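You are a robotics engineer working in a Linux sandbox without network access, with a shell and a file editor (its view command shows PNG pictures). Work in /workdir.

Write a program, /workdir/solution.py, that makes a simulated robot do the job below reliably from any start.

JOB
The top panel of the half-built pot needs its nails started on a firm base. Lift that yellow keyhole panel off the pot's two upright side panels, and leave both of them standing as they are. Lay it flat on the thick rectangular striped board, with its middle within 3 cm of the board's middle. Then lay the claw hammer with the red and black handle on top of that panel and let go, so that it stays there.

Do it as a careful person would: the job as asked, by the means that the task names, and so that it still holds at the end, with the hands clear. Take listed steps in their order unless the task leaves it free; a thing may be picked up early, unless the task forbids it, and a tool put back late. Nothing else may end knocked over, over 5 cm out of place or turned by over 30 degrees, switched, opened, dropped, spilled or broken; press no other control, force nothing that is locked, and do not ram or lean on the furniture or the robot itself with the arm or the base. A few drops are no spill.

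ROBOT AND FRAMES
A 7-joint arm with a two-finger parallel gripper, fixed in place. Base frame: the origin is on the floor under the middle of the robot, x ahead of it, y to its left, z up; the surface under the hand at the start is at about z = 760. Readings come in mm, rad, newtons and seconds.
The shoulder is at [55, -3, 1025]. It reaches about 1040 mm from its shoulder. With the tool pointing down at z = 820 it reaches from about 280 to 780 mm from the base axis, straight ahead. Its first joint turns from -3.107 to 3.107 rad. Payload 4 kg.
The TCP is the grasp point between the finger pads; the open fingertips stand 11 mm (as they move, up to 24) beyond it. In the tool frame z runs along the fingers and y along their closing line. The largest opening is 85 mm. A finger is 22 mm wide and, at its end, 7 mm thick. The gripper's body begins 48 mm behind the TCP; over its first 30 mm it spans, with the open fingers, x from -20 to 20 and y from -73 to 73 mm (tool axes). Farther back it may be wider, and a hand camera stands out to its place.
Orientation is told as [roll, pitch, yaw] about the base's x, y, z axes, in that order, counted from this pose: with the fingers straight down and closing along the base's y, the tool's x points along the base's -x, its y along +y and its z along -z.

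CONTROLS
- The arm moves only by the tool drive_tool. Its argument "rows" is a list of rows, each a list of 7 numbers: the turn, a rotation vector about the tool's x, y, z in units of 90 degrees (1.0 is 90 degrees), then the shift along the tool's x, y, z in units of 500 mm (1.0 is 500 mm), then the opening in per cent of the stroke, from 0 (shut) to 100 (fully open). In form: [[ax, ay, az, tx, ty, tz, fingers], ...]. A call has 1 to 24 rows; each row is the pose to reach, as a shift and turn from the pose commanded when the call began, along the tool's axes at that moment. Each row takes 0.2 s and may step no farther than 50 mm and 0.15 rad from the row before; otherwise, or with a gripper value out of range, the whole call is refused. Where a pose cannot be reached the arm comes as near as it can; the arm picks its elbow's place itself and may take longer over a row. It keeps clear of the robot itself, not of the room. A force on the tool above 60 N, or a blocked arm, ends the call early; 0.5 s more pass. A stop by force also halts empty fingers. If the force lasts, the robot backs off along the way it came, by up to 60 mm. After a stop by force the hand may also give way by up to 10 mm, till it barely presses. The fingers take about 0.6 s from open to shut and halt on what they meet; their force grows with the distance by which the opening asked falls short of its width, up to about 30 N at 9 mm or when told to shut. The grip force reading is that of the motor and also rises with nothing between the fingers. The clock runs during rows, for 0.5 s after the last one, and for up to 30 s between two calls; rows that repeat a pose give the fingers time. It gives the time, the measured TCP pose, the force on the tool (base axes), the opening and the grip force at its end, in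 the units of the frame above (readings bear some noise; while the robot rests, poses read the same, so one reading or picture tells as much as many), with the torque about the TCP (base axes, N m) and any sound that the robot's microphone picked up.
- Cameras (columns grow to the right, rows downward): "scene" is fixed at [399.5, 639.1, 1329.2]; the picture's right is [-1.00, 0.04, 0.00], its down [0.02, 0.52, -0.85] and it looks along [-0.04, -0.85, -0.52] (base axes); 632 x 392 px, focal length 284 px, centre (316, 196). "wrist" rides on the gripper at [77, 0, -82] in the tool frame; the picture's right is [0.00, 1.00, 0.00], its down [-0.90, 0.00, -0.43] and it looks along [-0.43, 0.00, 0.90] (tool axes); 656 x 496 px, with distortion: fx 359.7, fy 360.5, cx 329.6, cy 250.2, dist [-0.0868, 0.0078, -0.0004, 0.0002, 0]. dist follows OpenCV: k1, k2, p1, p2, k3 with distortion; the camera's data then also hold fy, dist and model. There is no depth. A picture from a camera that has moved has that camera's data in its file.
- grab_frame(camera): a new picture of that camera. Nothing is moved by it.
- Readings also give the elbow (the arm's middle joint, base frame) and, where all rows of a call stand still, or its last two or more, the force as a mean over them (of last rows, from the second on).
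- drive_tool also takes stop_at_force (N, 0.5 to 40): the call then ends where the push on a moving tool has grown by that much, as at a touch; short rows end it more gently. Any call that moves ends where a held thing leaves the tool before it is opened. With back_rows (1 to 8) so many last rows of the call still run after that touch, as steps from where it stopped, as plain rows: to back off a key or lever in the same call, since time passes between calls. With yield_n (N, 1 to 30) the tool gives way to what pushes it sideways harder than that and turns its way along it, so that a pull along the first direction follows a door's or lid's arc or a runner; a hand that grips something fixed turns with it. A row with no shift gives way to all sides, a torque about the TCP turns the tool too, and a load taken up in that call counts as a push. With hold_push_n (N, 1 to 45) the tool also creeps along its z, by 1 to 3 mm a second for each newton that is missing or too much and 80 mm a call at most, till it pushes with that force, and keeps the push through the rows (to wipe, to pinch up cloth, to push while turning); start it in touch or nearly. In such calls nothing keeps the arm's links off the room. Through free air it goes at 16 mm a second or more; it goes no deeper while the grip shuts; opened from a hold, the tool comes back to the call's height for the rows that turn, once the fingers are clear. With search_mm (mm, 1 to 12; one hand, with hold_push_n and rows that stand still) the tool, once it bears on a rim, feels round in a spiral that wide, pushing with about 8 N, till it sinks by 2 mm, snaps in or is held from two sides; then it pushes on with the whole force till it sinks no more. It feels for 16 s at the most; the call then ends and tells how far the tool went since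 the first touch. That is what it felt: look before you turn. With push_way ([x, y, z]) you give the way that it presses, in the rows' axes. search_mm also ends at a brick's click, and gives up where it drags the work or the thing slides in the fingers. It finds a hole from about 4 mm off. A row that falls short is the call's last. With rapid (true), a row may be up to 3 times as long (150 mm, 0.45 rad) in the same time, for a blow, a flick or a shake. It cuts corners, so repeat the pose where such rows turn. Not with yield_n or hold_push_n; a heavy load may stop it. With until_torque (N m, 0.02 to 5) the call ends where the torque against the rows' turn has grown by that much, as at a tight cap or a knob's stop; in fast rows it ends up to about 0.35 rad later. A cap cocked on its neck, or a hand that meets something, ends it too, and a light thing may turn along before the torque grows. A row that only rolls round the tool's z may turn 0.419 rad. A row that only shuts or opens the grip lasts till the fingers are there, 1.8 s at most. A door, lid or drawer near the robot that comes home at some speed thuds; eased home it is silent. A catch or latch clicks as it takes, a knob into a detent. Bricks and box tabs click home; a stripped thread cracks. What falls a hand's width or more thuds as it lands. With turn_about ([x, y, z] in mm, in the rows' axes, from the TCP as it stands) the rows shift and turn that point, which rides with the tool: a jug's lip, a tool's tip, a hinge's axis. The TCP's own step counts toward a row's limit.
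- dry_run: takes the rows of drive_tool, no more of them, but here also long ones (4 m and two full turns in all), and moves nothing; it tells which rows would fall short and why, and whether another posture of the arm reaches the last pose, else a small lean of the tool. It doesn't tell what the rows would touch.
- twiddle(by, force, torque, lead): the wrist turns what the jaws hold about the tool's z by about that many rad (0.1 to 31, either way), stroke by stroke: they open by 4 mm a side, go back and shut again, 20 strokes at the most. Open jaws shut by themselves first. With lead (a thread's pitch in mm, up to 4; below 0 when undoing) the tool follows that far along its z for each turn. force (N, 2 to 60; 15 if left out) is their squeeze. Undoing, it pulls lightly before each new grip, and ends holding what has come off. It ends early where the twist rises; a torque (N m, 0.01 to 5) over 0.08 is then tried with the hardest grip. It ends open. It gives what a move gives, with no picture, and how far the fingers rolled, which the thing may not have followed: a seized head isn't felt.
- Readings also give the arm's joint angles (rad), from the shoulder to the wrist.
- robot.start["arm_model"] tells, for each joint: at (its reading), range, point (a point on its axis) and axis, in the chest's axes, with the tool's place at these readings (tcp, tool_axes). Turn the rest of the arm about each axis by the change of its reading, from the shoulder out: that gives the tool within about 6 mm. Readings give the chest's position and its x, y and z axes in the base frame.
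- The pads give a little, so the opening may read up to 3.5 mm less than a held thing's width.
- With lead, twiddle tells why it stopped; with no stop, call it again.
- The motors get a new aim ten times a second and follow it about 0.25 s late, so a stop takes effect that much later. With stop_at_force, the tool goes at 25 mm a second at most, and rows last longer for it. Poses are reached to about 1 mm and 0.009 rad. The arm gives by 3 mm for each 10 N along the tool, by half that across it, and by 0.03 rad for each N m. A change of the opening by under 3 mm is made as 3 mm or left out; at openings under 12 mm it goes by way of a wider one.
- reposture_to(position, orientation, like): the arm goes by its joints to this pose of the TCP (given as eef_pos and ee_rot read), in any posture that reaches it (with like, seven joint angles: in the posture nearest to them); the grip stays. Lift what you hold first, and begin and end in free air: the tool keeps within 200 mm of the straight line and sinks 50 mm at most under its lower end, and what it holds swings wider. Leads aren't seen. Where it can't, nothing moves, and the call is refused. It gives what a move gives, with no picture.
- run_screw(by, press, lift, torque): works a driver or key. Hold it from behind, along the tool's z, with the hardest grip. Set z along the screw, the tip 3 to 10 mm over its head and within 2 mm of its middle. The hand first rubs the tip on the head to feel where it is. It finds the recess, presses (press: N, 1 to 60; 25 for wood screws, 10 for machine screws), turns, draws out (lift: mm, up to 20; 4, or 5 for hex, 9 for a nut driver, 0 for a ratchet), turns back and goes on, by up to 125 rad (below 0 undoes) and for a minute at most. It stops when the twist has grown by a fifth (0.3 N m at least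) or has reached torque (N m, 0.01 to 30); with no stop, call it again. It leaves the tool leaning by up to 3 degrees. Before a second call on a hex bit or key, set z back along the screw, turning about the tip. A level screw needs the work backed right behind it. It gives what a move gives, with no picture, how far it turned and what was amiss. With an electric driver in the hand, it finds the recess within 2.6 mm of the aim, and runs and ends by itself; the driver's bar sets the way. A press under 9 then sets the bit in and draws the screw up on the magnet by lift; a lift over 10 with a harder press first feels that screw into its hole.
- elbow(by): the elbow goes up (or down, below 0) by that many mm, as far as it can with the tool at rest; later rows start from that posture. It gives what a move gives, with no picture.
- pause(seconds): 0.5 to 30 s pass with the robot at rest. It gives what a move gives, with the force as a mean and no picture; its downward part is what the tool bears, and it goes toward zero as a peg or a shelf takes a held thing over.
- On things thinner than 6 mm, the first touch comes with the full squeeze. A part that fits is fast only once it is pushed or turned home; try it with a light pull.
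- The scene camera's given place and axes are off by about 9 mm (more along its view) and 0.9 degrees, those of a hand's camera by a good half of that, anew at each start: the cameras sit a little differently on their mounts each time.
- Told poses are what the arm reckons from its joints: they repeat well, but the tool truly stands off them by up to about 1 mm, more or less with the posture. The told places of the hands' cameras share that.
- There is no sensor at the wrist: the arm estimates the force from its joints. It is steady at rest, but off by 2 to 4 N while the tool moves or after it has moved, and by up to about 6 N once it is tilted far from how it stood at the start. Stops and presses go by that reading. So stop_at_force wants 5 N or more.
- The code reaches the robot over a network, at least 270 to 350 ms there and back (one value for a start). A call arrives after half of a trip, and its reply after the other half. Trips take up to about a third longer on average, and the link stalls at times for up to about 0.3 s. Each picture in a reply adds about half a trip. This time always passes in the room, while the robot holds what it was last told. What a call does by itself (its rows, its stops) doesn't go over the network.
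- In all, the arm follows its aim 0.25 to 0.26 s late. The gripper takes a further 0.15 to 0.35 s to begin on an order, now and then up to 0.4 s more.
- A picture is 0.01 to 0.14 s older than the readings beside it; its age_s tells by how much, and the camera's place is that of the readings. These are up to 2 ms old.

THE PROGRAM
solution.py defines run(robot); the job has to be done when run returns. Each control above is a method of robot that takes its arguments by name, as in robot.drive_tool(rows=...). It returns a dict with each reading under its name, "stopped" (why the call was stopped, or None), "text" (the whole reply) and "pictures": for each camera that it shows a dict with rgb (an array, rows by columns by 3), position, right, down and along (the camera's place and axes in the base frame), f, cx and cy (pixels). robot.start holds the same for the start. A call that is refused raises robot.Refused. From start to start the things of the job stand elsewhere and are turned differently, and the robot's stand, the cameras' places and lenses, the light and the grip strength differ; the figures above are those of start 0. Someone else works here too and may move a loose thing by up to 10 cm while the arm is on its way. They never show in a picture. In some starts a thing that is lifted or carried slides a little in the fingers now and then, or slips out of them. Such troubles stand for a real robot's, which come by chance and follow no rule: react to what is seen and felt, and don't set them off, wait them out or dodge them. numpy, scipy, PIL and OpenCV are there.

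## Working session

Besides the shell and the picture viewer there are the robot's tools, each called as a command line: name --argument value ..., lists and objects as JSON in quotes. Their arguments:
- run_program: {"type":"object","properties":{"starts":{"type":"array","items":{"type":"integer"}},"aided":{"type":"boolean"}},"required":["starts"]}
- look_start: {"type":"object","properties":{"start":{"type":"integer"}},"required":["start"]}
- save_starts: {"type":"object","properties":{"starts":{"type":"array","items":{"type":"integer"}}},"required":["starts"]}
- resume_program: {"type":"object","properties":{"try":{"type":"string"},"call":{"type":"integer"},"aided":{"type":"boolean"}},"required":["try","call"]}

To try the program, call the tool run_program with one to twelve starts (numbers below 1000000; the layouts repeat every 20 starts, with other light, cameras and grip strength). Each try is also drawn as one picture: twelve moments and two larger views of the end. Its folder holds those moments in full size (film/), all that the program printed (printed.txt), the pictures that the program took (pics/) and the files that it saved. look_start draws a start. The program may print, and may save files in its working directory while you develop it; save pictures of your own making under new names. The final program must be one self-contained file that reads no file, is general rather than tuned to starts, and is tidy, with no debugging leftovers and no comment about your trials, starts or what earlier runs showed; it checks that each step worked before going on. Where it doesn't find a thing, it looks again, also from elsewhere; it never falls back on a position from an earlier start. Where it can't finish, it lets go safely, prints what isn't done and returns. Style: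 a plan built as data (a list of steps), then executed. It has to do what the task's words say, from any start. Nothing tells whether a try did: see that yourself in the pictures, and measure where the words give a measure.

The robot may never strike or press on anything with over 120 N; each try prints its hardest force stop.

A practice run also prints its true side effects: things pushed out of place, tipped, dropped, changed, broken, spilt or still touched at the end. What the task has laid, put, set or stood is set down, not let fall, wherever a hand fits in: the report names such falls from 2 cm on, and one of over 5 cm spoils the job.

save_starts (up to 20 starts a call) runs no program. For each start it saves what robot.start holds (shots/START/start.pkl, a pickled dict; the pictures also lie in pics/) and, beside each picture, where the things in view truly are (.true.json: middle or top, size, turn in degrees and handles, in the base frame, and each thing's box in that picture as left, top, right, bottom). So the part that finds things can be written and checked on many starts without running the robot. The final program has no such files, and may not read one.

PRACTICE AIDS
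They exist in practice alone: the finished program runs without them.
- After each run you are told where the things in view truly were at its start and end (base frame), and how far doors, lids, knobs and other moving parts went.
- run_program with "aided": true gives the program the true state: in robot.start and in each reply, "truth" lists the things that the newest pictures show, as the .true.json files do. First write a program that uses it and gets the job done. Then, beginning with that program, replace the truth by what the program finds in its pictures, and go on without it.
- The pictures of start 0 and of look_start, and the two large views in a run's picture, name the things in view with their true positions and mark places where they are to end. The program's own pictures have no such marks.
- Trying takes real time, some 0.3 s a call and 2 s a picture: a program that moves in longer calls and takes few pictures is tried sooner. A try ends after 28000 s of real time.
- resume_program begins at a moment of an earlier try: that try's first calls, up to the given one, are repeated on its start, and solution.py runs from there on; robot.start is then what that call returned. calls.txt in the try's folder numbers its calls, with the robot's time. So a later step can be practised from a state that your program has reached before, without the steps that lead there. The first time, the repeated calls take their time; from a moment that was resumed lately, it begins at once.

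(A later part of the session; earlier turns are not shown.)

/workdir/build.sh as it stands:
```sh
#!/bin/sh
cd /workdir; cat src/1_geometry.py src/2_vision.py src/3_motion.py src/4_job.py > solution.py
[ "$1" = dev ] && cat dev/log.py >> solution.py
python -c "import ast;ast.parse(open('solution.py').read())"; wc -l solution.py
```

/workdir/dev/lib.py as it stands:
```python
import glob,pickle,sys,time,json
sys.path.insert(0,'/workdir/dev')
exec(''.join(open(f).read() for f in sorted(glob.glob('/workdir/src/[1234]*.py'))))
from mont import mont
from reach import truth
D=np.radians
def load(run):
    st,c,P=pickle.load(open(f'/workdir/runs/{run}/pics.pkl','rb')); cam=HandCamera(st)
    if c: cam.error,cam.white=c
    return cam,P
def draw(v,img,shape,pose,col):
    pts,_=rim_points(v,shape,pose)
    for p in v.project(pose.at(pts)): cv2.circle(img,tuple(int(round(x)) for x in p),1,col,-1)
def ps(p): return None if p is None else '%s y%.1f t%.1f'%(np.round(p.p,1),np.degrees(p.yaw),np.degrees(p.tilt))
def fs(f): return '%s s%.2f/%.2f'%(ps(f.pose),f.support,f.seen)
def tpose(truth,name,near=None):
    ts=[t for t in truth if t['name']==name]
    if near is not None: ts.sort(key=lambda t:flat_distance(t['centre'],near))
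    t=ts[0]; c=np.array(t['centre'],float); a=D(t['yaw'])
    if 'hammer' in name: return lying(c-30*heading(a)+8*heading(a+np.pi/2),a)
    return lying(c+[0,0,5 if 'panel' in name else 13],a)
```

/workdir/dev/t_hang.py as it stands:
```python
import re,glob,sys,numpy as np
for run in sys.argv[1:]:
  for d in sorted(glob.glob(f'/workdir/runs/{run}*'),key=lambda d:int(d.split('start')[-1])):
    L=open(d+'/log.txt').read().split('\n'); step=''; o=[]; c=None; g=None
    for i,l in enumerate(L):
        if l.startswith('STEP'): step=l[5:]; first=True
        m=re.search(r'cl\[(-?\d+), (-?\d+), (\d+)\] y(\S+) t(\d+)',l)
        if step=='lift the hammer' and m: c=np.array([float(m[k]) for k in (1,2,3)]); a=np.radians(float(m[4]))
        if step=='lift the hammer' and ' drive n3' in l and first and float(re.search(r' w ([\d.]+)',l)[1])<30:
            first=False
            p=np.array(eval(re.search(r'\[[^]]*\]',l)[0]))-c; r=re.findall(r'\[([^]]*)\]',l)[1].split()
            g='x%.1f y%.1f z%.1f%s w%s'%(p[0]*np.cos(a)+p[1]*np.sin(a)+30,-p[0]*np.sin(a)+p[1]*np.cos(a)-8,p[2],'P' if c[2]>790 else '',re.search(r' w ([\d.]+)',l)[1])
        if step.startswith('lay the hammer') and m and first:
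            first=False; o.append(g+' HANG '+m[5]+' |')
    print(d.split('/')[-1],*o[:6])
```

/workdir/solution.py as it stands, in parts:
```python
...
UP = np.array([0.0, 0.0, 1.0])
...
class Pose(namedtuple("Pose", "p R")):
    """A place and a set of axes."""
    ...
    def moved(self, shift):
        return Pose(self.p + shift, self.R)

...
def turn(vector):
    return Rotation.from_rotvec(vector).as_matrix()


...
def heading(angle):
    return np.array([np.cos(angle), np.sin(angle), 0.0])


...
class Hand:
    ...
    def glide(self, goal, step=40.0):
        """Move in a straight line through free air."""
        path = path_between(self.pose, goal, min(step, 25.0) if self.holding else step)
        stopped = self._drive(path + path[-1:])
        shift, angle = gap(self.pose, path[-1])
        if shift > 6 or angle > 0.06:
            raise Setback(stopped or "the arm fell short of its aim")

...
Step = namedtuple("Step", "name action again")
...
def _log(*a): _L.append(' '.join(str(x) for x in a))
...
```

```bash
cd /workdir && cat src/3_motion.py src/4_job.py
```

```text
# ---------------------------------------------------------------- moving

class Setback(Exception):
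    """A step did not work; again names the step to go on from, if not the usual one."""

    def __init__(self, reason, again=None):
        super().__init__(reason)
        self.again = again


def wrist_of(tool):
    return tool.at([0, 0, -WRIST_LENGTH]) - SHOULDER


def swivel(tool):
    """How far the camera's side is turned from facing away from the robot."""
    return wrap(tool.yaw - azimuth(wrist_of(tool)))


def within_reach(tool, margin=0.0):
    """The pose, drawn in or pushed out as far as the arm needs."""
    x, y, z = wrist_of(tool)
    farthest = np.sqrt((WRIST_FARTHEST - margin) ** 2 - z ** 2)
    out = np.clip(np.hypot(x, y), WRIST_NEAREST + margin, farthest) - np.hypot(x, y)
    return tool.moved(out * heading(np.arctan2(y, x)))


def strain(tool):
    """Zero for a pose that the arm reaches with ease, else about the mm that are missing."""
    return flat_distance(within_reach(tool, 10.0).p, tool.p) + 100 * max(0, abs(swivel(tool)) - 2.4)


def path_between(start, goal, step, eased=True):
    """Poses along a line, at most step mm apart, on which the camera never faces the robot."""
    swing = swivel(goal) - swivel(start) + wrap(azimuth(wrist_of(goal)) - azimuth(wrist_of(start)))
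    lean = turn_of(turn(-swing * UP) @ goal.R @ start.R.T)

    def pose_at(time):
        way, turned = (np.sin(np.array([time, min(1.0, time / 0.8)]) * np.pi / 2) ** 2 if eased
                       else (time, time))
        return within_reach(Pose(start.p + way * (goal.p - start.p),
                                 turn(turned * swing * UP) @ turn(turned * lean) @ start.R))

    count = 1
    while True:
        path = [pose_at(time) for time in np.linspace(0, 1, count + 1)]
        excess = np.max([np.divide(gap(a, b), (step, 0.125)) for a, b in zip(path, path[1:])])
        if excess <= 1:
            return path[1:]
        count = int(np.ceil(count * excess))


class Hand:
    """The arm, its gripper and its camera."""

    def __init__(self, robot):
        self.robot = robot
        self.camera = HandCamera(robot.start)
        self.asked, self.holding = STROKE, False
        self._note(robot.start)

    def _note(self, reply):
        self.pose, self.opening, self.joints = tool_pose(reply), reply["width"], reply["joint angles"]
        return reply.get("stopped")

    def _drive(self, path, **options):
        """Go through these poses; gives the reason if that was stopped."""
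        base = self.pose
        for first in range(0, len(path), 24):
            part = path[first:first + 24]
            steps = [base.inverse().times(pose) for pose in part]
            rows = [[*turn_of(s.R) / (np.pi / 2), *s.p / 500, 100 * self.asked / STROKE] for s in steps]
            stopped = self._note(self.robot.drive_tool(rows=np.array(rows).tolist(), **options))
            if self.holding and self.opening < EMPTY_OPENING:
                self.holding = False
                raise Setback("it slipped out of the fingers")
            if stopped:
                return stopped
            base = part[-1]
        return None

    def grip(self, opening):
        self.asked, self.holding = opening, False
        self._drive([self.pose] * 3)
        self.holding = opening == 0 and self.opening > EMPTY_OPENING

    def glide(self, goal, step=40.0):
        """Move in a straight line through free air."""
        path = path_between(self.pose, goal, min(step, 25.0) if self.holding else step)
        stopped = self._drive(path + path[-1:])
        shift, angle = gap(self.pose, path[-1])
        if shift > 6 or angle > 0.06:
            raise Setback(stopped or "the arm fell short of its aim")

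    def feel(self, goal, force, step=1.3):
        """Creep toward a pose until something is touched with that force; gives the mm that remain."""
        self._drive(path_between(self.pose, goal, step, eased=False), stop_at_force=force)
        return gap(self.pose, within_reach(goal))[0]

    def rise(self, height):
        if self.pose.p[2] < height - 3:
            self.glide(self.pose.moved((height - self.pose.p[2]) * UP), 25.0)

    def travel(self, goal, height):
        """Go to a pose, by way of that height unless it is close by; tells if nothing was touched."""
        over = goal.moved(max(0.0, height - goal.p[2]) * UP)
        if goal.p[2] >= height or flat_distance(self.pose.p, goal.p) > 62 or gap(self.pose, goal)[1] > 0.3:
            self.rise(height)
            self.glide(over)
        return goal.p[2] >= height or self.feel(goal, 10.0, step=5.0) < 4

    def approach(self, goal):
        if not self.travel(goal, CLEAR_Z):
            raise Setback("something is in the hand's way")

    def swing_to(self, goal):
        """Go there by the joints, into the posture with the elbow up."""
        goal = within_reach(goal)
        like = [azimuth(wrist_of(goal)), 0.5, 0.0, 1.5, 0.0, 0.9, 0.0]
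        angles = Rotation.from_matrix(goal.R @ TOOL_DOWN).as_euler("xyz")
        self._note(self.robot.reposture_to(position=goal.p.tolist(), orientation=angles.tolist(),
                                           like=[float(angle) for angle in like]))

    def make_ready(self):
        """Rise, open the fingers, and bring the elbow back up if it has drifted aside."""
        self.rise(CLEAR_Z)
        if self.asked != STROKE:
            self.grip(STROKE)
        if abs(self.joints[2]) > 0.7:
            self.rise(CLEAR_Z + 30)
            self.swing_to(self.pose)

    def picture(self):
        return self.robot.grab_frame(camera="wrist")["pictures"]["wrist"]

    def look(self):
        view = View(self.picture(), self.camera, self.opening)
        self.pose = view.tool
        return view

    def viewpoint(self, target, height, axes, right=0.0):
        """The pose with these axes whose camera, so high over a target, has it clear of the fingers."""
        eye = Pose(np.zeros(3), axes).times(self.camera.mount())
        ray = eye.R @ [right, -0.22, 1.0]
        return Pose(target + ray * height / ray[2] - eye.p, axes)

    def vantage(self, target, height, swing=0.0):
        """A viewpoint that the arm reaches."""
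        yaw = azimuth(target - SHOULDER) + swing
        return min((self.viewpoint(target, height, tool_axes(yaw, lean))
                    for lean in (0.3, 0.15, 0.45, 0.0, 0.6, 0.75)), key=strain)


# ---------------------------------------------------------------- the job

PANEL_OPENING = 47.0
PANEL_PINCH = 35.0
HAMMER_NECK = 23.0
HAMMER_ENTRY, HAMMER_BALANCE = -14.0, -23.5
OFF_MIDDLE = 20.0


def panel_grips(depth):
    """Tool poses, in the panel's axes, with one finger in the keyhole and one at a long edge."""
    for side in (-1, 1):
        for yaw in np.array([-0.5, 0.5]) * np.pi - side * PANEL_TAPER:
            for lean in np.radians([25, 30, 35, 40, 45, 50]):
                axes = tool_axes(yaw, lean)
                behind = depth * np.tan(lean)
                ahead = min(depth / np.tan(lean), 2 * PAD_HALF_WIDTH * np.cos(lean))
                corner = np.array([27.5 * side, -5.0, -depth]) - (ahead - behind) / 2 * heading(yaw)
                yield Pose(corner + axes @ [PAD_HALF_WIDTH, 0, -tip_reach(PANEL_PINCH)], axes)


def hammer_grips(hammer):
    """Tool poses across the hammer's neck near the head, upright or leaning away from the robot."""
    spot = hammer.at([HAMMER_ENTRY, 0, 0])
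    lean_axis = heading(azimuth(hammer.p - SHOULDER) - np.pi / 2)
    for yaw in (hammer.yaw, hammer.yaw + np.pi):
        for lean in np.radians([0, 4, 8, 12, 18, 24]):
            axes = turn(lean * lean_axis) @ tool_axes(yaw, 0.0)
            low = PAD_HALF_WIDTH * abs(axes[2, 0]) + HAMMER_NECK * abs(axes[2, 1])
            tips = spot + axes[:, 2] * (HAMMER_RADIUS - 2.5 - low) / -axes[2, 2]
            yield Pose(tips - tip_reach(HAMMER_NECK) * axes[:, 2], axes)


def lean_of(tool):
    return np.pi - tool.tilt


class Thing:
    """One of the job's things: how it is spotted, what it hides and where it was last seen."""

    def __init__(self, name, spot, parts=()):
        self.name, self.spot, self.parts = name, spot, parts
        self.pose = None


class Job:
    def __init__(self, robot):
        self.hand = Hand(robot)
        self.hammer = Thing("hammer", spot_hammer, HAMMER_PARTS)
        self.panel = Thing("panel", spot_pot, (PANEL_BODY,))
        self.board = Thing("board", spot_board)
        self.pictures = [robot.start["pictures"]["wrist"]]
        bearing = azimuth(self.hand.pose.p - SHOULDER)
        self.unseen = [SHOULDER * [1, 1, 0] + radius * heading(bearing + swing) + TABLE_Z * UP
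                       for swing in (0, 0.6, -0.6, 1.2, -1.2) for radius in (520, 790)]
        self.focus = self.unseen[0]
        self.open_ground = None
        self.load = self.held = self.refuge = self.hammer_home = None

    # Looking.

    def overview(self):
        """Take a picture of the nearest part of the bench that has none yet."""
        self.unseen.sort(key=lambda spot: 2 * flat_distance(spot, self.focus) + flat_distance(spot, self.hand.pose.p))
        self.hand.approach(self.hand.vantage(self.unseen.pop(0), 500.0))
        self.pictures.append(self.hand.picture())

    def look(self, thing):
        """A view for finding a thing, with what may lie on it, or is held, masked out."""
        view = self.hand.look()
        if self.load:
            self.load.pose = view.tool.times(self.held)
        if self.load is self.panel:
            fit = refit_held_panel(view, self.panel.pose)
            if fit.support > 0.88:
                self.panel.pose, self.held = fit.pose, view.tool.inverse().times(fit.pose)
        pile = [self.hammer, self.panel, self.board]
        for other in pile[:pile.index(thing)]:
            for part in other.parts if other.pose else ():
                view.hide(other.pose.at(part))
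        return view

    def guesses(self, thing):
        """Where a thing may be: its last place, then wherever an overview shows it."""
        if thing.pose:
            yield thing.pose
        index = 1
        while not self.load and (index < len(self.pictures) or self.unseen):
            if index == len(self.pictures):
                self.overview()
            pose = thing.spot(View(self.pictures[index], self.hand.camera, STROKE))
            if pose:
                yield pose
            index += 1

    def side_views(self, target, axes, heights):
        """Poses that show a place to one side of the load, those over open ground first."""
        poses = [self.hand.viewpoint(target, height, axes, side * 0.5) for height in heights for side in (-1, 1)]
        return sorted(poses, key=lambda pose: flat_distance(pose.p, self.open_ground))

    def viewpoints(self, target):
        if self.load:
            return self.side_views(target, self.hand.pose.R, (310, 400))
        return [self.hand.vantage(target, height, swing) for height, swing in ((330, 0), (430, 0.7), (290, -0.7))]

    def find(self, thing):
        if not self.load:
            self.hand.make_ready()
        for guess in self.guesses(thing):
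            for viewpoint in self.viewpoints(guess.p):
                self.hand.approach(viewpoint)
                pose = thing.spot(self.look(thing), guess)
                if pose:
                    thing.pose, self.focus = pose, pose.p
                    return
        raise Setback(f"the {thing.name} is not in sight")

    def board_is_there(self):
        """Look from here, else from higher up; tells if the board lies where it was last seen."""
        board, before = self.board, self.board.pose
        fit = refit(self.look(board), BOARD, before, LEVEL)
        if fit.support > 0.75 and fit.pinned and gap(fit.pose, before)[0] < 10:
            board.pose = fit.pose
        else:
            self.find(board)
        return flat_distance(board.pose.p, before.p) < 10

    # Handling.

    def awkwardness(self, tool):
        """Least where the arm reaches well and leans over the bench that it has crossed."""
        away = abs(wrap(tool.yaw + np.pi - azimuth(self.open_ground - tool.p)))
        return strain(tool) + strain(tool.moved(45 * UP)) + 4 * away + 30 * max(0, away - 1.7)

    def tool_for(self, place):
        """The tool's pose that puts the load at a place."""
        return place.times(self.held.inverse())

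    def grasp(self, thing, narrowest, widest):
        self.hand.grip(0)
        if not narrowest < self.hand.opening < widest:
            raise Setback(f"the fingers shut to {self.hand.opening:.0f} mm, not on the {thing.name}")
        self.load, self.held, self.refuge = thing, self.hand.pose.inverse().times(thing.pose), thing.pose

    def release(self):
        if self.load:
            self.load.pose = self.hand.pose.times(self.held)
        self.load = None
        self.hand.grip(min(self.hand.opening + 11, STROKE))
        self.hand.glide(self.hand.pose.moved(35 * UP), 8.0)

    def put_down(self, place):
        """Lower the load until it rests; one that hangs askew touches early and is pressed level."""
        tool = self.tool_for(place)
        self.hand.travel(tool.moved(8 * UP), CARRY_Z)
        for force, slack in ((5.0, 4), (9.0, 6), (18.0, 15)):
            self.hand.feel(tool.moved(-40 * UP), force)
            if self.hand.pose.p[2] < tool.p[2] + slack:
                self.release()
                return
        raise Setback(f"the {self.load.name} is held up above its place")

    def let_go(self):
        """Set down whatever is still held, and take the hand clear."""
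        hand, load = self.hand, self.load
        if load and hand.holding:
            with suppress(Setback):
                self.put_down(self.refuge)
        if self.load and hand.holding:
            with suppress(Setback):
                hand.feel(hand.pose.moved((TABLE_Z - hand.pose.p[2]) * UP), 9.0, step=3.0)
        if hand.asked == 0:
            self.release()
            if load:
                load.pose = lying([*load.pose.p[:2], BOARD_TOP], load.pose.yaw)
        hand.rise(CLEAR_Z)

    def check_panel_place(self, again=None):
        panel = self.panel.pose
        if (flat_distance(panel.p, self.board.pose.p) > OFF_MIDDLE or panel.tilt > 0.12
                or abs(panel.p[2] - LAID_TOP) > 14):
            raise Setback("the panel is not flat on the board's middle", again)

    # The steps.

    def measure_camera(self):
        hand = self.hand
        hand.swing_to(hand.vantage(self.focus, 500.0))
        hand.grip(STROKE)
        while self.unseen:
            self.overview()
            if len(self.pictures) >= 3:
                hand.camera.balance(self.pictures)
                if hand.camera.calibrate(self.pictures, hand.opening) > 0.7:
                    return
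        raise Setback("the fingers are not clear in the pictures")

    def find_panel(self):
        self.find(self.panel)
        if self.open_ground is None:
            self.open_ground = (self.panel.pose.p + SHOULDER) / 2

    def find_board(self):
        self.find(self.board)

    def find_hammer(self):
        self.find(self.hammer)
        self.hammer_home = self.hammer_home or self.hammer.pose

    def lift_panel(self):
        hand, panel = self.hand, self.panel
        on_pot = panel.pose.p[2] > POT_TOP - 20
        depth = 11.5 if on_pot else 8.5
        grip = min(panel_grips(depth),
                   key=lambda grip: self.awkwardness(panel.pose.times(grip)) + 10 * lean_of(grip))

        def above(height):
            return panel.pose.times(grip.moved(height * UP))

        hand.grip(PANEL_OPENING)
        for clearance in (70, 20, 20, 20):
            hand.approach(above(depth + clearance))
            fit = refit(self.look(panel), PANEL, panel.pose)
            if fit.support < 0.65:
                raise Setback("the panel is no longer where it was seen")
            moved, panel.pose = gap(fit.pose, panel.pose)[0], fit.pose
            if clearance == 20 and moved < 4:
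                break
        hand.approach(above(depth + 5))
        if hand.feel(above(0), 5.0) > 3 and hand.feel(above(0), 9.0) > 3:
            raise Setback("a finger missed the keyhole")
        panel.spot = spot_panel
        self.grasp(panel, PANEL_PINCH - 5, PANEL_PINCH + 8)
        hand.glide(hand.pose.moved(20 * UP), 5.0)
        hand.rise(CARRY_Z)

    def lay_panel(self):
        board = self.board

        def place():
            def at(twist):
                return lying([*board.pose.p[:2], LAID_TOP], board.pose.yaw + twist)

            return at(min(np.radians(np.arange(0, 360, 15)), key=lambda twist: (
                self.awkwardness(self.tool_for(at(twist))) + 14 * abs(np.sin(twist)))))

        for _ in range(4):
            tool = self.tool_for(place())
            self.hand.travel(tool.moved(12 * UP - 8 * heading(tool.yaw)), CARRY_Z)
            if self.board_is_there():
                self.refuge = place()
                self.put_down(self.refuge)
                return
        raise Setback("the board is not under the panel")

    def check_panel(self):
        self.find(self.panel)
        self.find(self.board)
        self.check_panel_place("lift the panel")

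    def lift_hammer(self):
        """The hammer balances right behind its head, so the pads are slid up to that."""
        hand, hammer = self.hand, self.hammer

        def grip():
            return min(hammer_grips(hammer.pose), key=lambda tool: (
                strain(tool) + 20 * lean_of(tool) + 3 * abs(wrap(tool.yaw - hammer.pose.yaw))))

        hand.grip(60)
        for _ in range(3):
            hand.approach(grip().moved(45 * UP + 48 * hammer.pose.R[:, 0]))
            pose = spot_hammer(self.look(hammer))
            if not pose:
                raise Setback("the hammer is no longer where it was seen")
            moved, hammer.pose = flat_distance(pose.p, hammer.pose.p), pose
            if moved < 12:
                break
        tool = grip()
        hand.grip(42)
        hand.approach(tool.moved(35 * UP))
        if hand.feel(tool.moved((TABLE_Z + HAMMER_RADIUS - hammer.pose.p[2]) * UP), 6.0) > 1.5:
            hand.glide(hand.pose.moved(4.5 * UP), 5.0)
        hammer.pose = hammer.pose.moved((hand.pose.p[2] - tool.p[2]) * UP)
        hand.grip(HAMMER_NECK + 9)
        hand.feel(hand.pose.moved((HAMMER_BALANCE - HAMMER_ENTRY) * hammer.pose.R[:, 0]), 8.0)
        self.grasp(hammer, HAMMER_NECK - 6, HAMMER_NECK + 12)
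        self.refuge = self.hammer_home
        hand.glide(hand.pose.moved(20 * UP), 5.0)
        hand.rise(CARRY_Z)

    def lay_hammer(self):
        panel = self.panel

        def place():
            """Along the panel, with the head toward its wide end if the arm allows."""
            def at(way):
                neck = [*panel.pose.at([0, 12 * way, 0])[:2], LAID_TOP + HAMMER_RADIUS]
                return lying(neck, panel.pose.yaw - way * np.pi / 2)

            return at(min((1, -1), key=lambda way: strain(self.tool_for(at(way))) - 5 * way))

        self.check_panel_place("check the panel")
        self.hand.travel(self.side_views(panel.pose.p, self.tool_for(place()).R, (200,))[0], CARRY_Z)
        panel.pose = spot_panel(self.look(panel), panel.pose) or panel.pose
        self.put_down(place())

    def check_all(self):
        for thing in (self.hammer, self.panel, self.board):
            self.find(thing)
        neck = self.panel.pose.inverse().at(self.hammer.pose.p)
        if abs(neck[0]) > 22 or abs(neck[1]) > 40 or self.hammer.pose.p[2] < BOARD_TOP:
            raise Setback("the hammer is not on the panel")
        self.check_panel_place()


Step = namedtuple("Step", "name action again")

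PLAN = [
    Step("measure the camera", Job.measure_camera, "measure the camera"),
    Step("find the panel", Job.find_panel, "find the panel"),
    Step("find the board", Job.find_board, "find the board"),
    Step("lift the panel", Job.lift_panel, "find the panel"),
    Step("lay the panel on the board", Job.lay_panel, "find the panel"),
    Step("check the panel", Job.check_panel, "check the panel"),
    Step("find the hammer", Job.find_hammer, "find the hammer"),
    Step("lift the hammer", Job.lift_hammer, "find the hammer"),
    Step("lay the hammer on the panel", Job.lay_hammer, "find the hammer"),
    Step("check the result", Job.check_all, "find the hammer"),
]
SETBACKS_PER_STEP = 4


def run(robot):
    job = Job(robot)
    names = [step.name for step in PLAN]
    setbacks = []
    index = 0
    while index < len(PLAN):
        step = PLAN[index]
        try:
            step.action(job)
            index += 1
        except (Setback, robot.Refused) as trouble:
            print(f"{step.name}: {trouble}")
            with suppress(Setback, robot.Refused):
                job.let_go()
            setbacks.append(step.name)
            if setbacks.count(step.name) >= SETBACKS_PER_STEP:
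                print("Not done: " + ", ".join(names[index:]))
                return
            index = names.index(getattr(trouble, "again", None) or step.again)
    print("Done: the panel lies on the board and the hammer on the panel.")
```

```bash
cd /workdir && cat dev/log.py; python dev/sum.py 012; python dev/t_hang.py 012; ls runs | tail -20
```

```text
# ---- development logging
import pickle as _pk, time as _tm
_L=[]; _P=[]; _run=run
def _log(*a): _L.append(' '.join(str(x) for x in a))
def _ps(p): return None if p is None else '%s y%.1f t%.1f'%(np.round(p.p,1),np.degrees(p.yaw),np.degrees(p.tilt))
class _R:
    def __init__(s,r): s.r=r; s.start=r.start; s.Refused=r.Refused; s.last=r.start; s.n=0
    def __getattr__(s,n):
        def f(**k):
            o=getattr(s.r,n)(**k); s.n+=1
            if n=='grab_frame':
                _P.append((_S[0],s.last['width'],o['pictures']['wrist'],o.get('truth'))); _log('  #%d pic%d'%(s.n,len(_P)-1),' '.join('%s%s y%s t%s'%(t['name'][:2],[int(x) for x in t['centre']],t.get('yaw'),t.get('tilt')) for t in o.get('truth') or [] if t['name'] in('scrap board','claw hammer','drilled keyhole panel','plain panel') and not(t['name'][0]=='d' and round(t['yaw'])%45 in(17,26,24) and t['centre'][2]<803)))
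            else:
                s.last=o; _log('  #%d %s n%d t%.0f'%(s.n,n[:5],len(k.get('rows',[])),o['t']),k.get('stop_at_force',''),o['eef_pos'],np.round(o['ee_rot'],2),'F',o['ft_force'],'M',o['moment'],'w',o['width'],'q',np.round(o['joint angles'],1).tolist(),(o['stopped'] or '')[:90],o.get('sound') or '')
            return o
        return f
_S=['']
def _wrap(name):
    g=globals()[name]
    def f(*a,**k):
        o=g(*a,**k)
        _log('   ',name,('%s s%.2f/%.2f'%(_ps(o.pose),o.support,o.seen) if isinstance(o,Fit) else ['%s s%.2f/%.2f'%(_ps(x.pose),x.support,x.seen) for x in o[:1]] if isinstance(o,list) else _ps(o)))
        return o
    globals()[name]=f
for _n in('refit','refit_held_panel','search','spot_pot','spot_panel','spot_board','spot_hammer'): _wrap(_n)
_cal=HandCamera.calibrate
def _c(s,*a):
    q=_cal(s,*a); _log('    calib %.2f'%q,s.error.round(3)); _CAM[:]=[s.error,s.white]; return q
_CAM=[]; HandCamera.calibrate=_c
def _step(st):
    def f(job):
        _S[0]=st.name; _log('STEP',st.name)
        try: st.action(job)
        except Exception as e: _log('SETBACK',st.name,repr(e)); raise
    return Step(st.name,f,st.again)
PLAN=[_step(s) for s in PLAN]
def run(robot):
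    try: _run(_R(robot))
    finally:
        open('log.txt','w').write('\n'.join(_L)); _pk.dump(({k:v for k,v in robot.start.items()},_CAM,_P),open('pics.pkl','wb'))
012_start100 15 pics; hang 3
012_start101 15 pics; hang 3
012_start102 15 pics; hang 6
012_start103 21 pics; hang 3; lay the hammer on the panel: refit s0.87/0.85
012_start104 15 pics; hang 6
012_start105 21 pics; calib 0.81 [; hang 3
012_start106 18 pics; hang 3
012_start107 18 pics; hang 2
012_start108 15 pics; hang 3; lay the hammer on the panel: refit s0.82/0.84
012_start114 15 pics; hang 2
012_start116 15 pics; hang 3
012_start117 16 pics; hang 2
012_start100 x-24.1 y-0.8 z14.3 w22.4 HANG 3 |
012_start101 x-23.0 y-0.6 z14.6 w22.4 HANG 3 |
012_start102 x-23.4 y1.5 z13.6 w22.3 HANG 6 |
012_start103 x-23.0 y2.3 z14.0 w22.3 HANG 3 |
012_start104 x-22.3 y1.8 z14.1 w22.4 HANG 6 |
012_start105 x-23.6 y-0.5 z14.4 w22.4 HANG 3 |
012_start106 x-21.8 y-0.2 z14.9 w22.4 HANG 3 |
012_start107 x-22.6 y-0.9 z14.6 w22.3 HANG 2 |
012_start108 x-22.7 y2.7 z14.1 w22.4 HANG 3 |
012_start114 x-23.2 y2.1 z14.0 w22.4 HANG 2 |
012_start116 x-22.8 y-0.9 z14.1 w22.5 HANG 3 |
012_start117 x-20.8 y-0.7 z14.3 w22.3 HANG 2 |
010_start11
010_start15
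011_start10
011_start11
011_start12
011_start15
011_start19
011_start9
012_start100
012_start101
012_start102
012_start103
012_start104
012_start105
012_start106
012_start107
012_start108
012_start114
012_start116
012_start117
```

```bash
cd /workdir && ls shots | tr '\n' ' '; python - <<'E'
import pickle
for s in range(20):
    d=pickle.load(open(f'shots/{s}/start.pkl','rb'))
    print(s,d['eef_pos'],d['pictures']['wrist']['f'])
E
cat dev/show.sh; cat dev/sum.py; cat dev/pics.py; python -m pyflakes solution.py 2>&1 | head
```

```text
0 1 10 11 12 13 14 15 16 17 18 19 2 3 4 5 6 7 8 9 0 [240.1, -289.7, 1108.1] 359.7
1 [426.8, 186.9, 1005.1] 359.7
2 [415.3, -230.2, 1081.2] 359.7
3 [460.1, -11.7, 1018.5] 359.7
4 [481.8, 143.4, 1006.7] 359.7
5 [276.2, -368.3, 1071.4] 359.7
6 [297.0, -365.2, 1054.7] 359.7
7 [441.7, -128.3, 1040.2] 359.7
8 [454.4, 70.7, 1093.3] 359.7
9 [457.3, -52.3, 1059.3] 359.7
10 [467.5, -10.3, 1101.1] 359.7
11 [366.1, -305.6, 1088.1] 359.7
12 [-17.7, -456.9, 1049.2] 359.7
13 [273.3, 369.8, 1082.5] 359.7
14 [508.3, -193.0, 1023.7] 359.7
15 [284.5, -361.0, 1078.5] 359.7
16 [413.0, 338.9, 1079.3] 359.7
17 [412.9, -201.9, 1109.3] 359.7
18 [525.0, 140.0, 1088.2] 359.7
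19 [423.2, -177.3, 1101.0] 359.7
#!/bin/sh
# show.sh run from-step [n]
sed -n "/^STEP $2/,\$p" /workdir/runs/$1/log.txt | grep -v '^    search' | sed 's/ q \[[^]]*\]//; s/ pl\[[^]]*\] y[-0-9.]* t[0-9]*//g; s/stopped in row \([0-9]*\): the force on the tool changed.*/STOP\1/; s/, /,/g' | head -${3:-60} | cut -c1-200
# summary of logs: setbacks, moves of things, weakest fits
import sys,re,glob
for run in sys.argv[1:]:
  for d in sorted(glob.glob(f'/workdir/runs/{run}*'),key=lambda d:int(d.split('start')[-1])):
    L=open(d+'/log.txt').read().split('\n'); step=''; out=[]; last={}
    for l in L:
        if l.startswith('STEP'): step=l[5:]
        if l.startswith('SETBACK'): out.append(l[8:110])
        m=re.match(r'\s+(refit\w*) .* s([\d.]+)/([\d.]+)',l)
        if m and float(m[2])<0.9: out.append(f'{step}: {m[1]} s{m[2]}/{m[3]}')
        if re.match(r'\s+calib',l) and float(l.split()[1])<0.85: out.append(l.strip()[:12])
        if ' pic' in l:
            for k,x,y,z,a,t in re.findall(r'(sc|cl)\[(-?\d+), (-?\d+), (\d+)\] y(\S+) t(\d+)',l):
                p=(int(x),int(y),int(z))
                if k in last and max(abs(p[0]-last[k][0]),abs(p[1]-last[k][1]))>4 and (k=='sc' or p[2]<780): out.append(f'{step} {l.split()[0]}: {k} moved {last[k]}->{p}')
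                last[k]=p
                if k=='cl' and step.startswith('lay the hammer'): out.append(f'hang {t}')
        if ' drive' in l and re.search(r'q \[.*\] \S',l) and 'force on the tool changed' not in l: out.append(step+': '+l.split('] ')[-1][:100])
    print(d.split('/')[-1],len([l for l in L if ' pic' in l]),'pics;','; '.join(out))
exec(open('/workdir/dev/lib.py').read())
ims=[]
for a in sys.argv[3:]:
    run,ids=a.split(':'); cam,P=load(run)
    for i in map(int,ids.split(',')):
        img=P[i][2]['rgb'].copy(); cv2.putText(img,f'{run[4:]} #{i}',(5,20),0,0.6,(255,255,255),2); ims.append(img)
mont(ims,'/tmp/m.png',int(sys.argv[1]),float(sys.argv[2]))
python3.13: No module named pyflakes
```

```bash
cd /workdir && cat > dev/fault.py <<'E'


# ---- development fault injection
_EEF={0:240.1,1:426.8,2:415.3,3:460.1,4:481.8,5:276.2,6:297.0,7:441.7,8:454.4,9:457.3,10:467.5,11:366.1,12:-17.7,13:273.3,14:508.3,15:284.5,16:413.0,17:412.9,18:525.0,19:423.2}
_EEY={0:-289.7,1:186.9,2:-230.2,3:-11.7,4:143.4,5:-368.3,6:-365.2,7:-128.3,8:70.7,9:-52.3,10:-10.3,11:-305.6,12:-456.9,13:369.8,14:-193.0,15:-361.0,16:338.9,17:-201.9,18:140.0,19:-177.3}
_F=[None]; _done=set()
def _shift(thing,d,a,dy=0.0):
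    thing.pose=Pose(thing.pose.p+d*heading(a),turn(dy*UP)@thing.pose.R); _log('FAULT shift',thing.name,d,a)
def _drop(job,goal=None):
    h=job.hand
    if goal is not None: h.glide(goal)
    _log('FAULT drop')
    h.robot.drive_tool(rows=[[0,0,0,0,0,0,70]]*5)
    h.robot.drive_tool(rows=[[0,0,0,0,0,0,0]]*5)
def _inject(st):
    def f(job):
        st.action(job)
        k,a=_F[0]
        if st.name in _done: return
        _done.add(st.name)
        if k=='board' and st.name=='find the board': _shift(job.board,95,a,0.3)
        if k=='pot' and st.name=='find the board': _shift(job.panel,80,a,0.2)
        if k=='hammer' and st.name=='find the hammer': _shift(job.hammer,95,a,0.4)
        if k=='both' and st.name=='lift the hammer':
            _shift(job.panel,90,a); _shift(job.board,90,a)
        if k=='pdrop' and st.name=='lift the panel':
            h=job.hand; w=job.board.pose.p-job.panel.pose.p; w[2]=0
            _drop(job,h.pose.moved(a*w))
        if k=='hdrop' and st.name=='lift the hammer':
            h=job.hand; w=job.board.pose.p-h.pose.p; w[2]=0
            _drop(job,h.pose.moved(a*w))
    return Step(st.name,f,st.again)
PLAN=[_inject(s) for s in PLAN]
_run2=run
def run(robot):
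    p=robot.start['eef_pos']
    s=min(_EEF,key=lambda s:abs(_EEF[s]-p[0])+abs(_EEY[s]-p[1]))
    _F[0]=FAULTS.get(s,(None,0)); print('fault',s,_F[0])
    _run2(robot)
E
cat > fbuild.sh <<'E'
#!/bin/sh
cd /workdir; ./build.sh dev; echo "FAULTS=$1" >> solution.py; cat dev/fault.py >> solution.py; python -c "import ast;ast.parse(open('solution.py').read())"
E
chmod +x fbuild.sh; ./fbuild.sh "{0:('board',0.5),1:('board',3.0),2:('pot',1.5),3:('hammer',2.0),4:('hammer',-1.0),5:('both',0.3),6:('both',2.5),7:('pdrop',0.55),8:('pdrop',0.9),9:('hdrop',0.0),10:('hdrop',0.5),11:('hdrop',0.95)}"
```

```text
1108 solution.py
```

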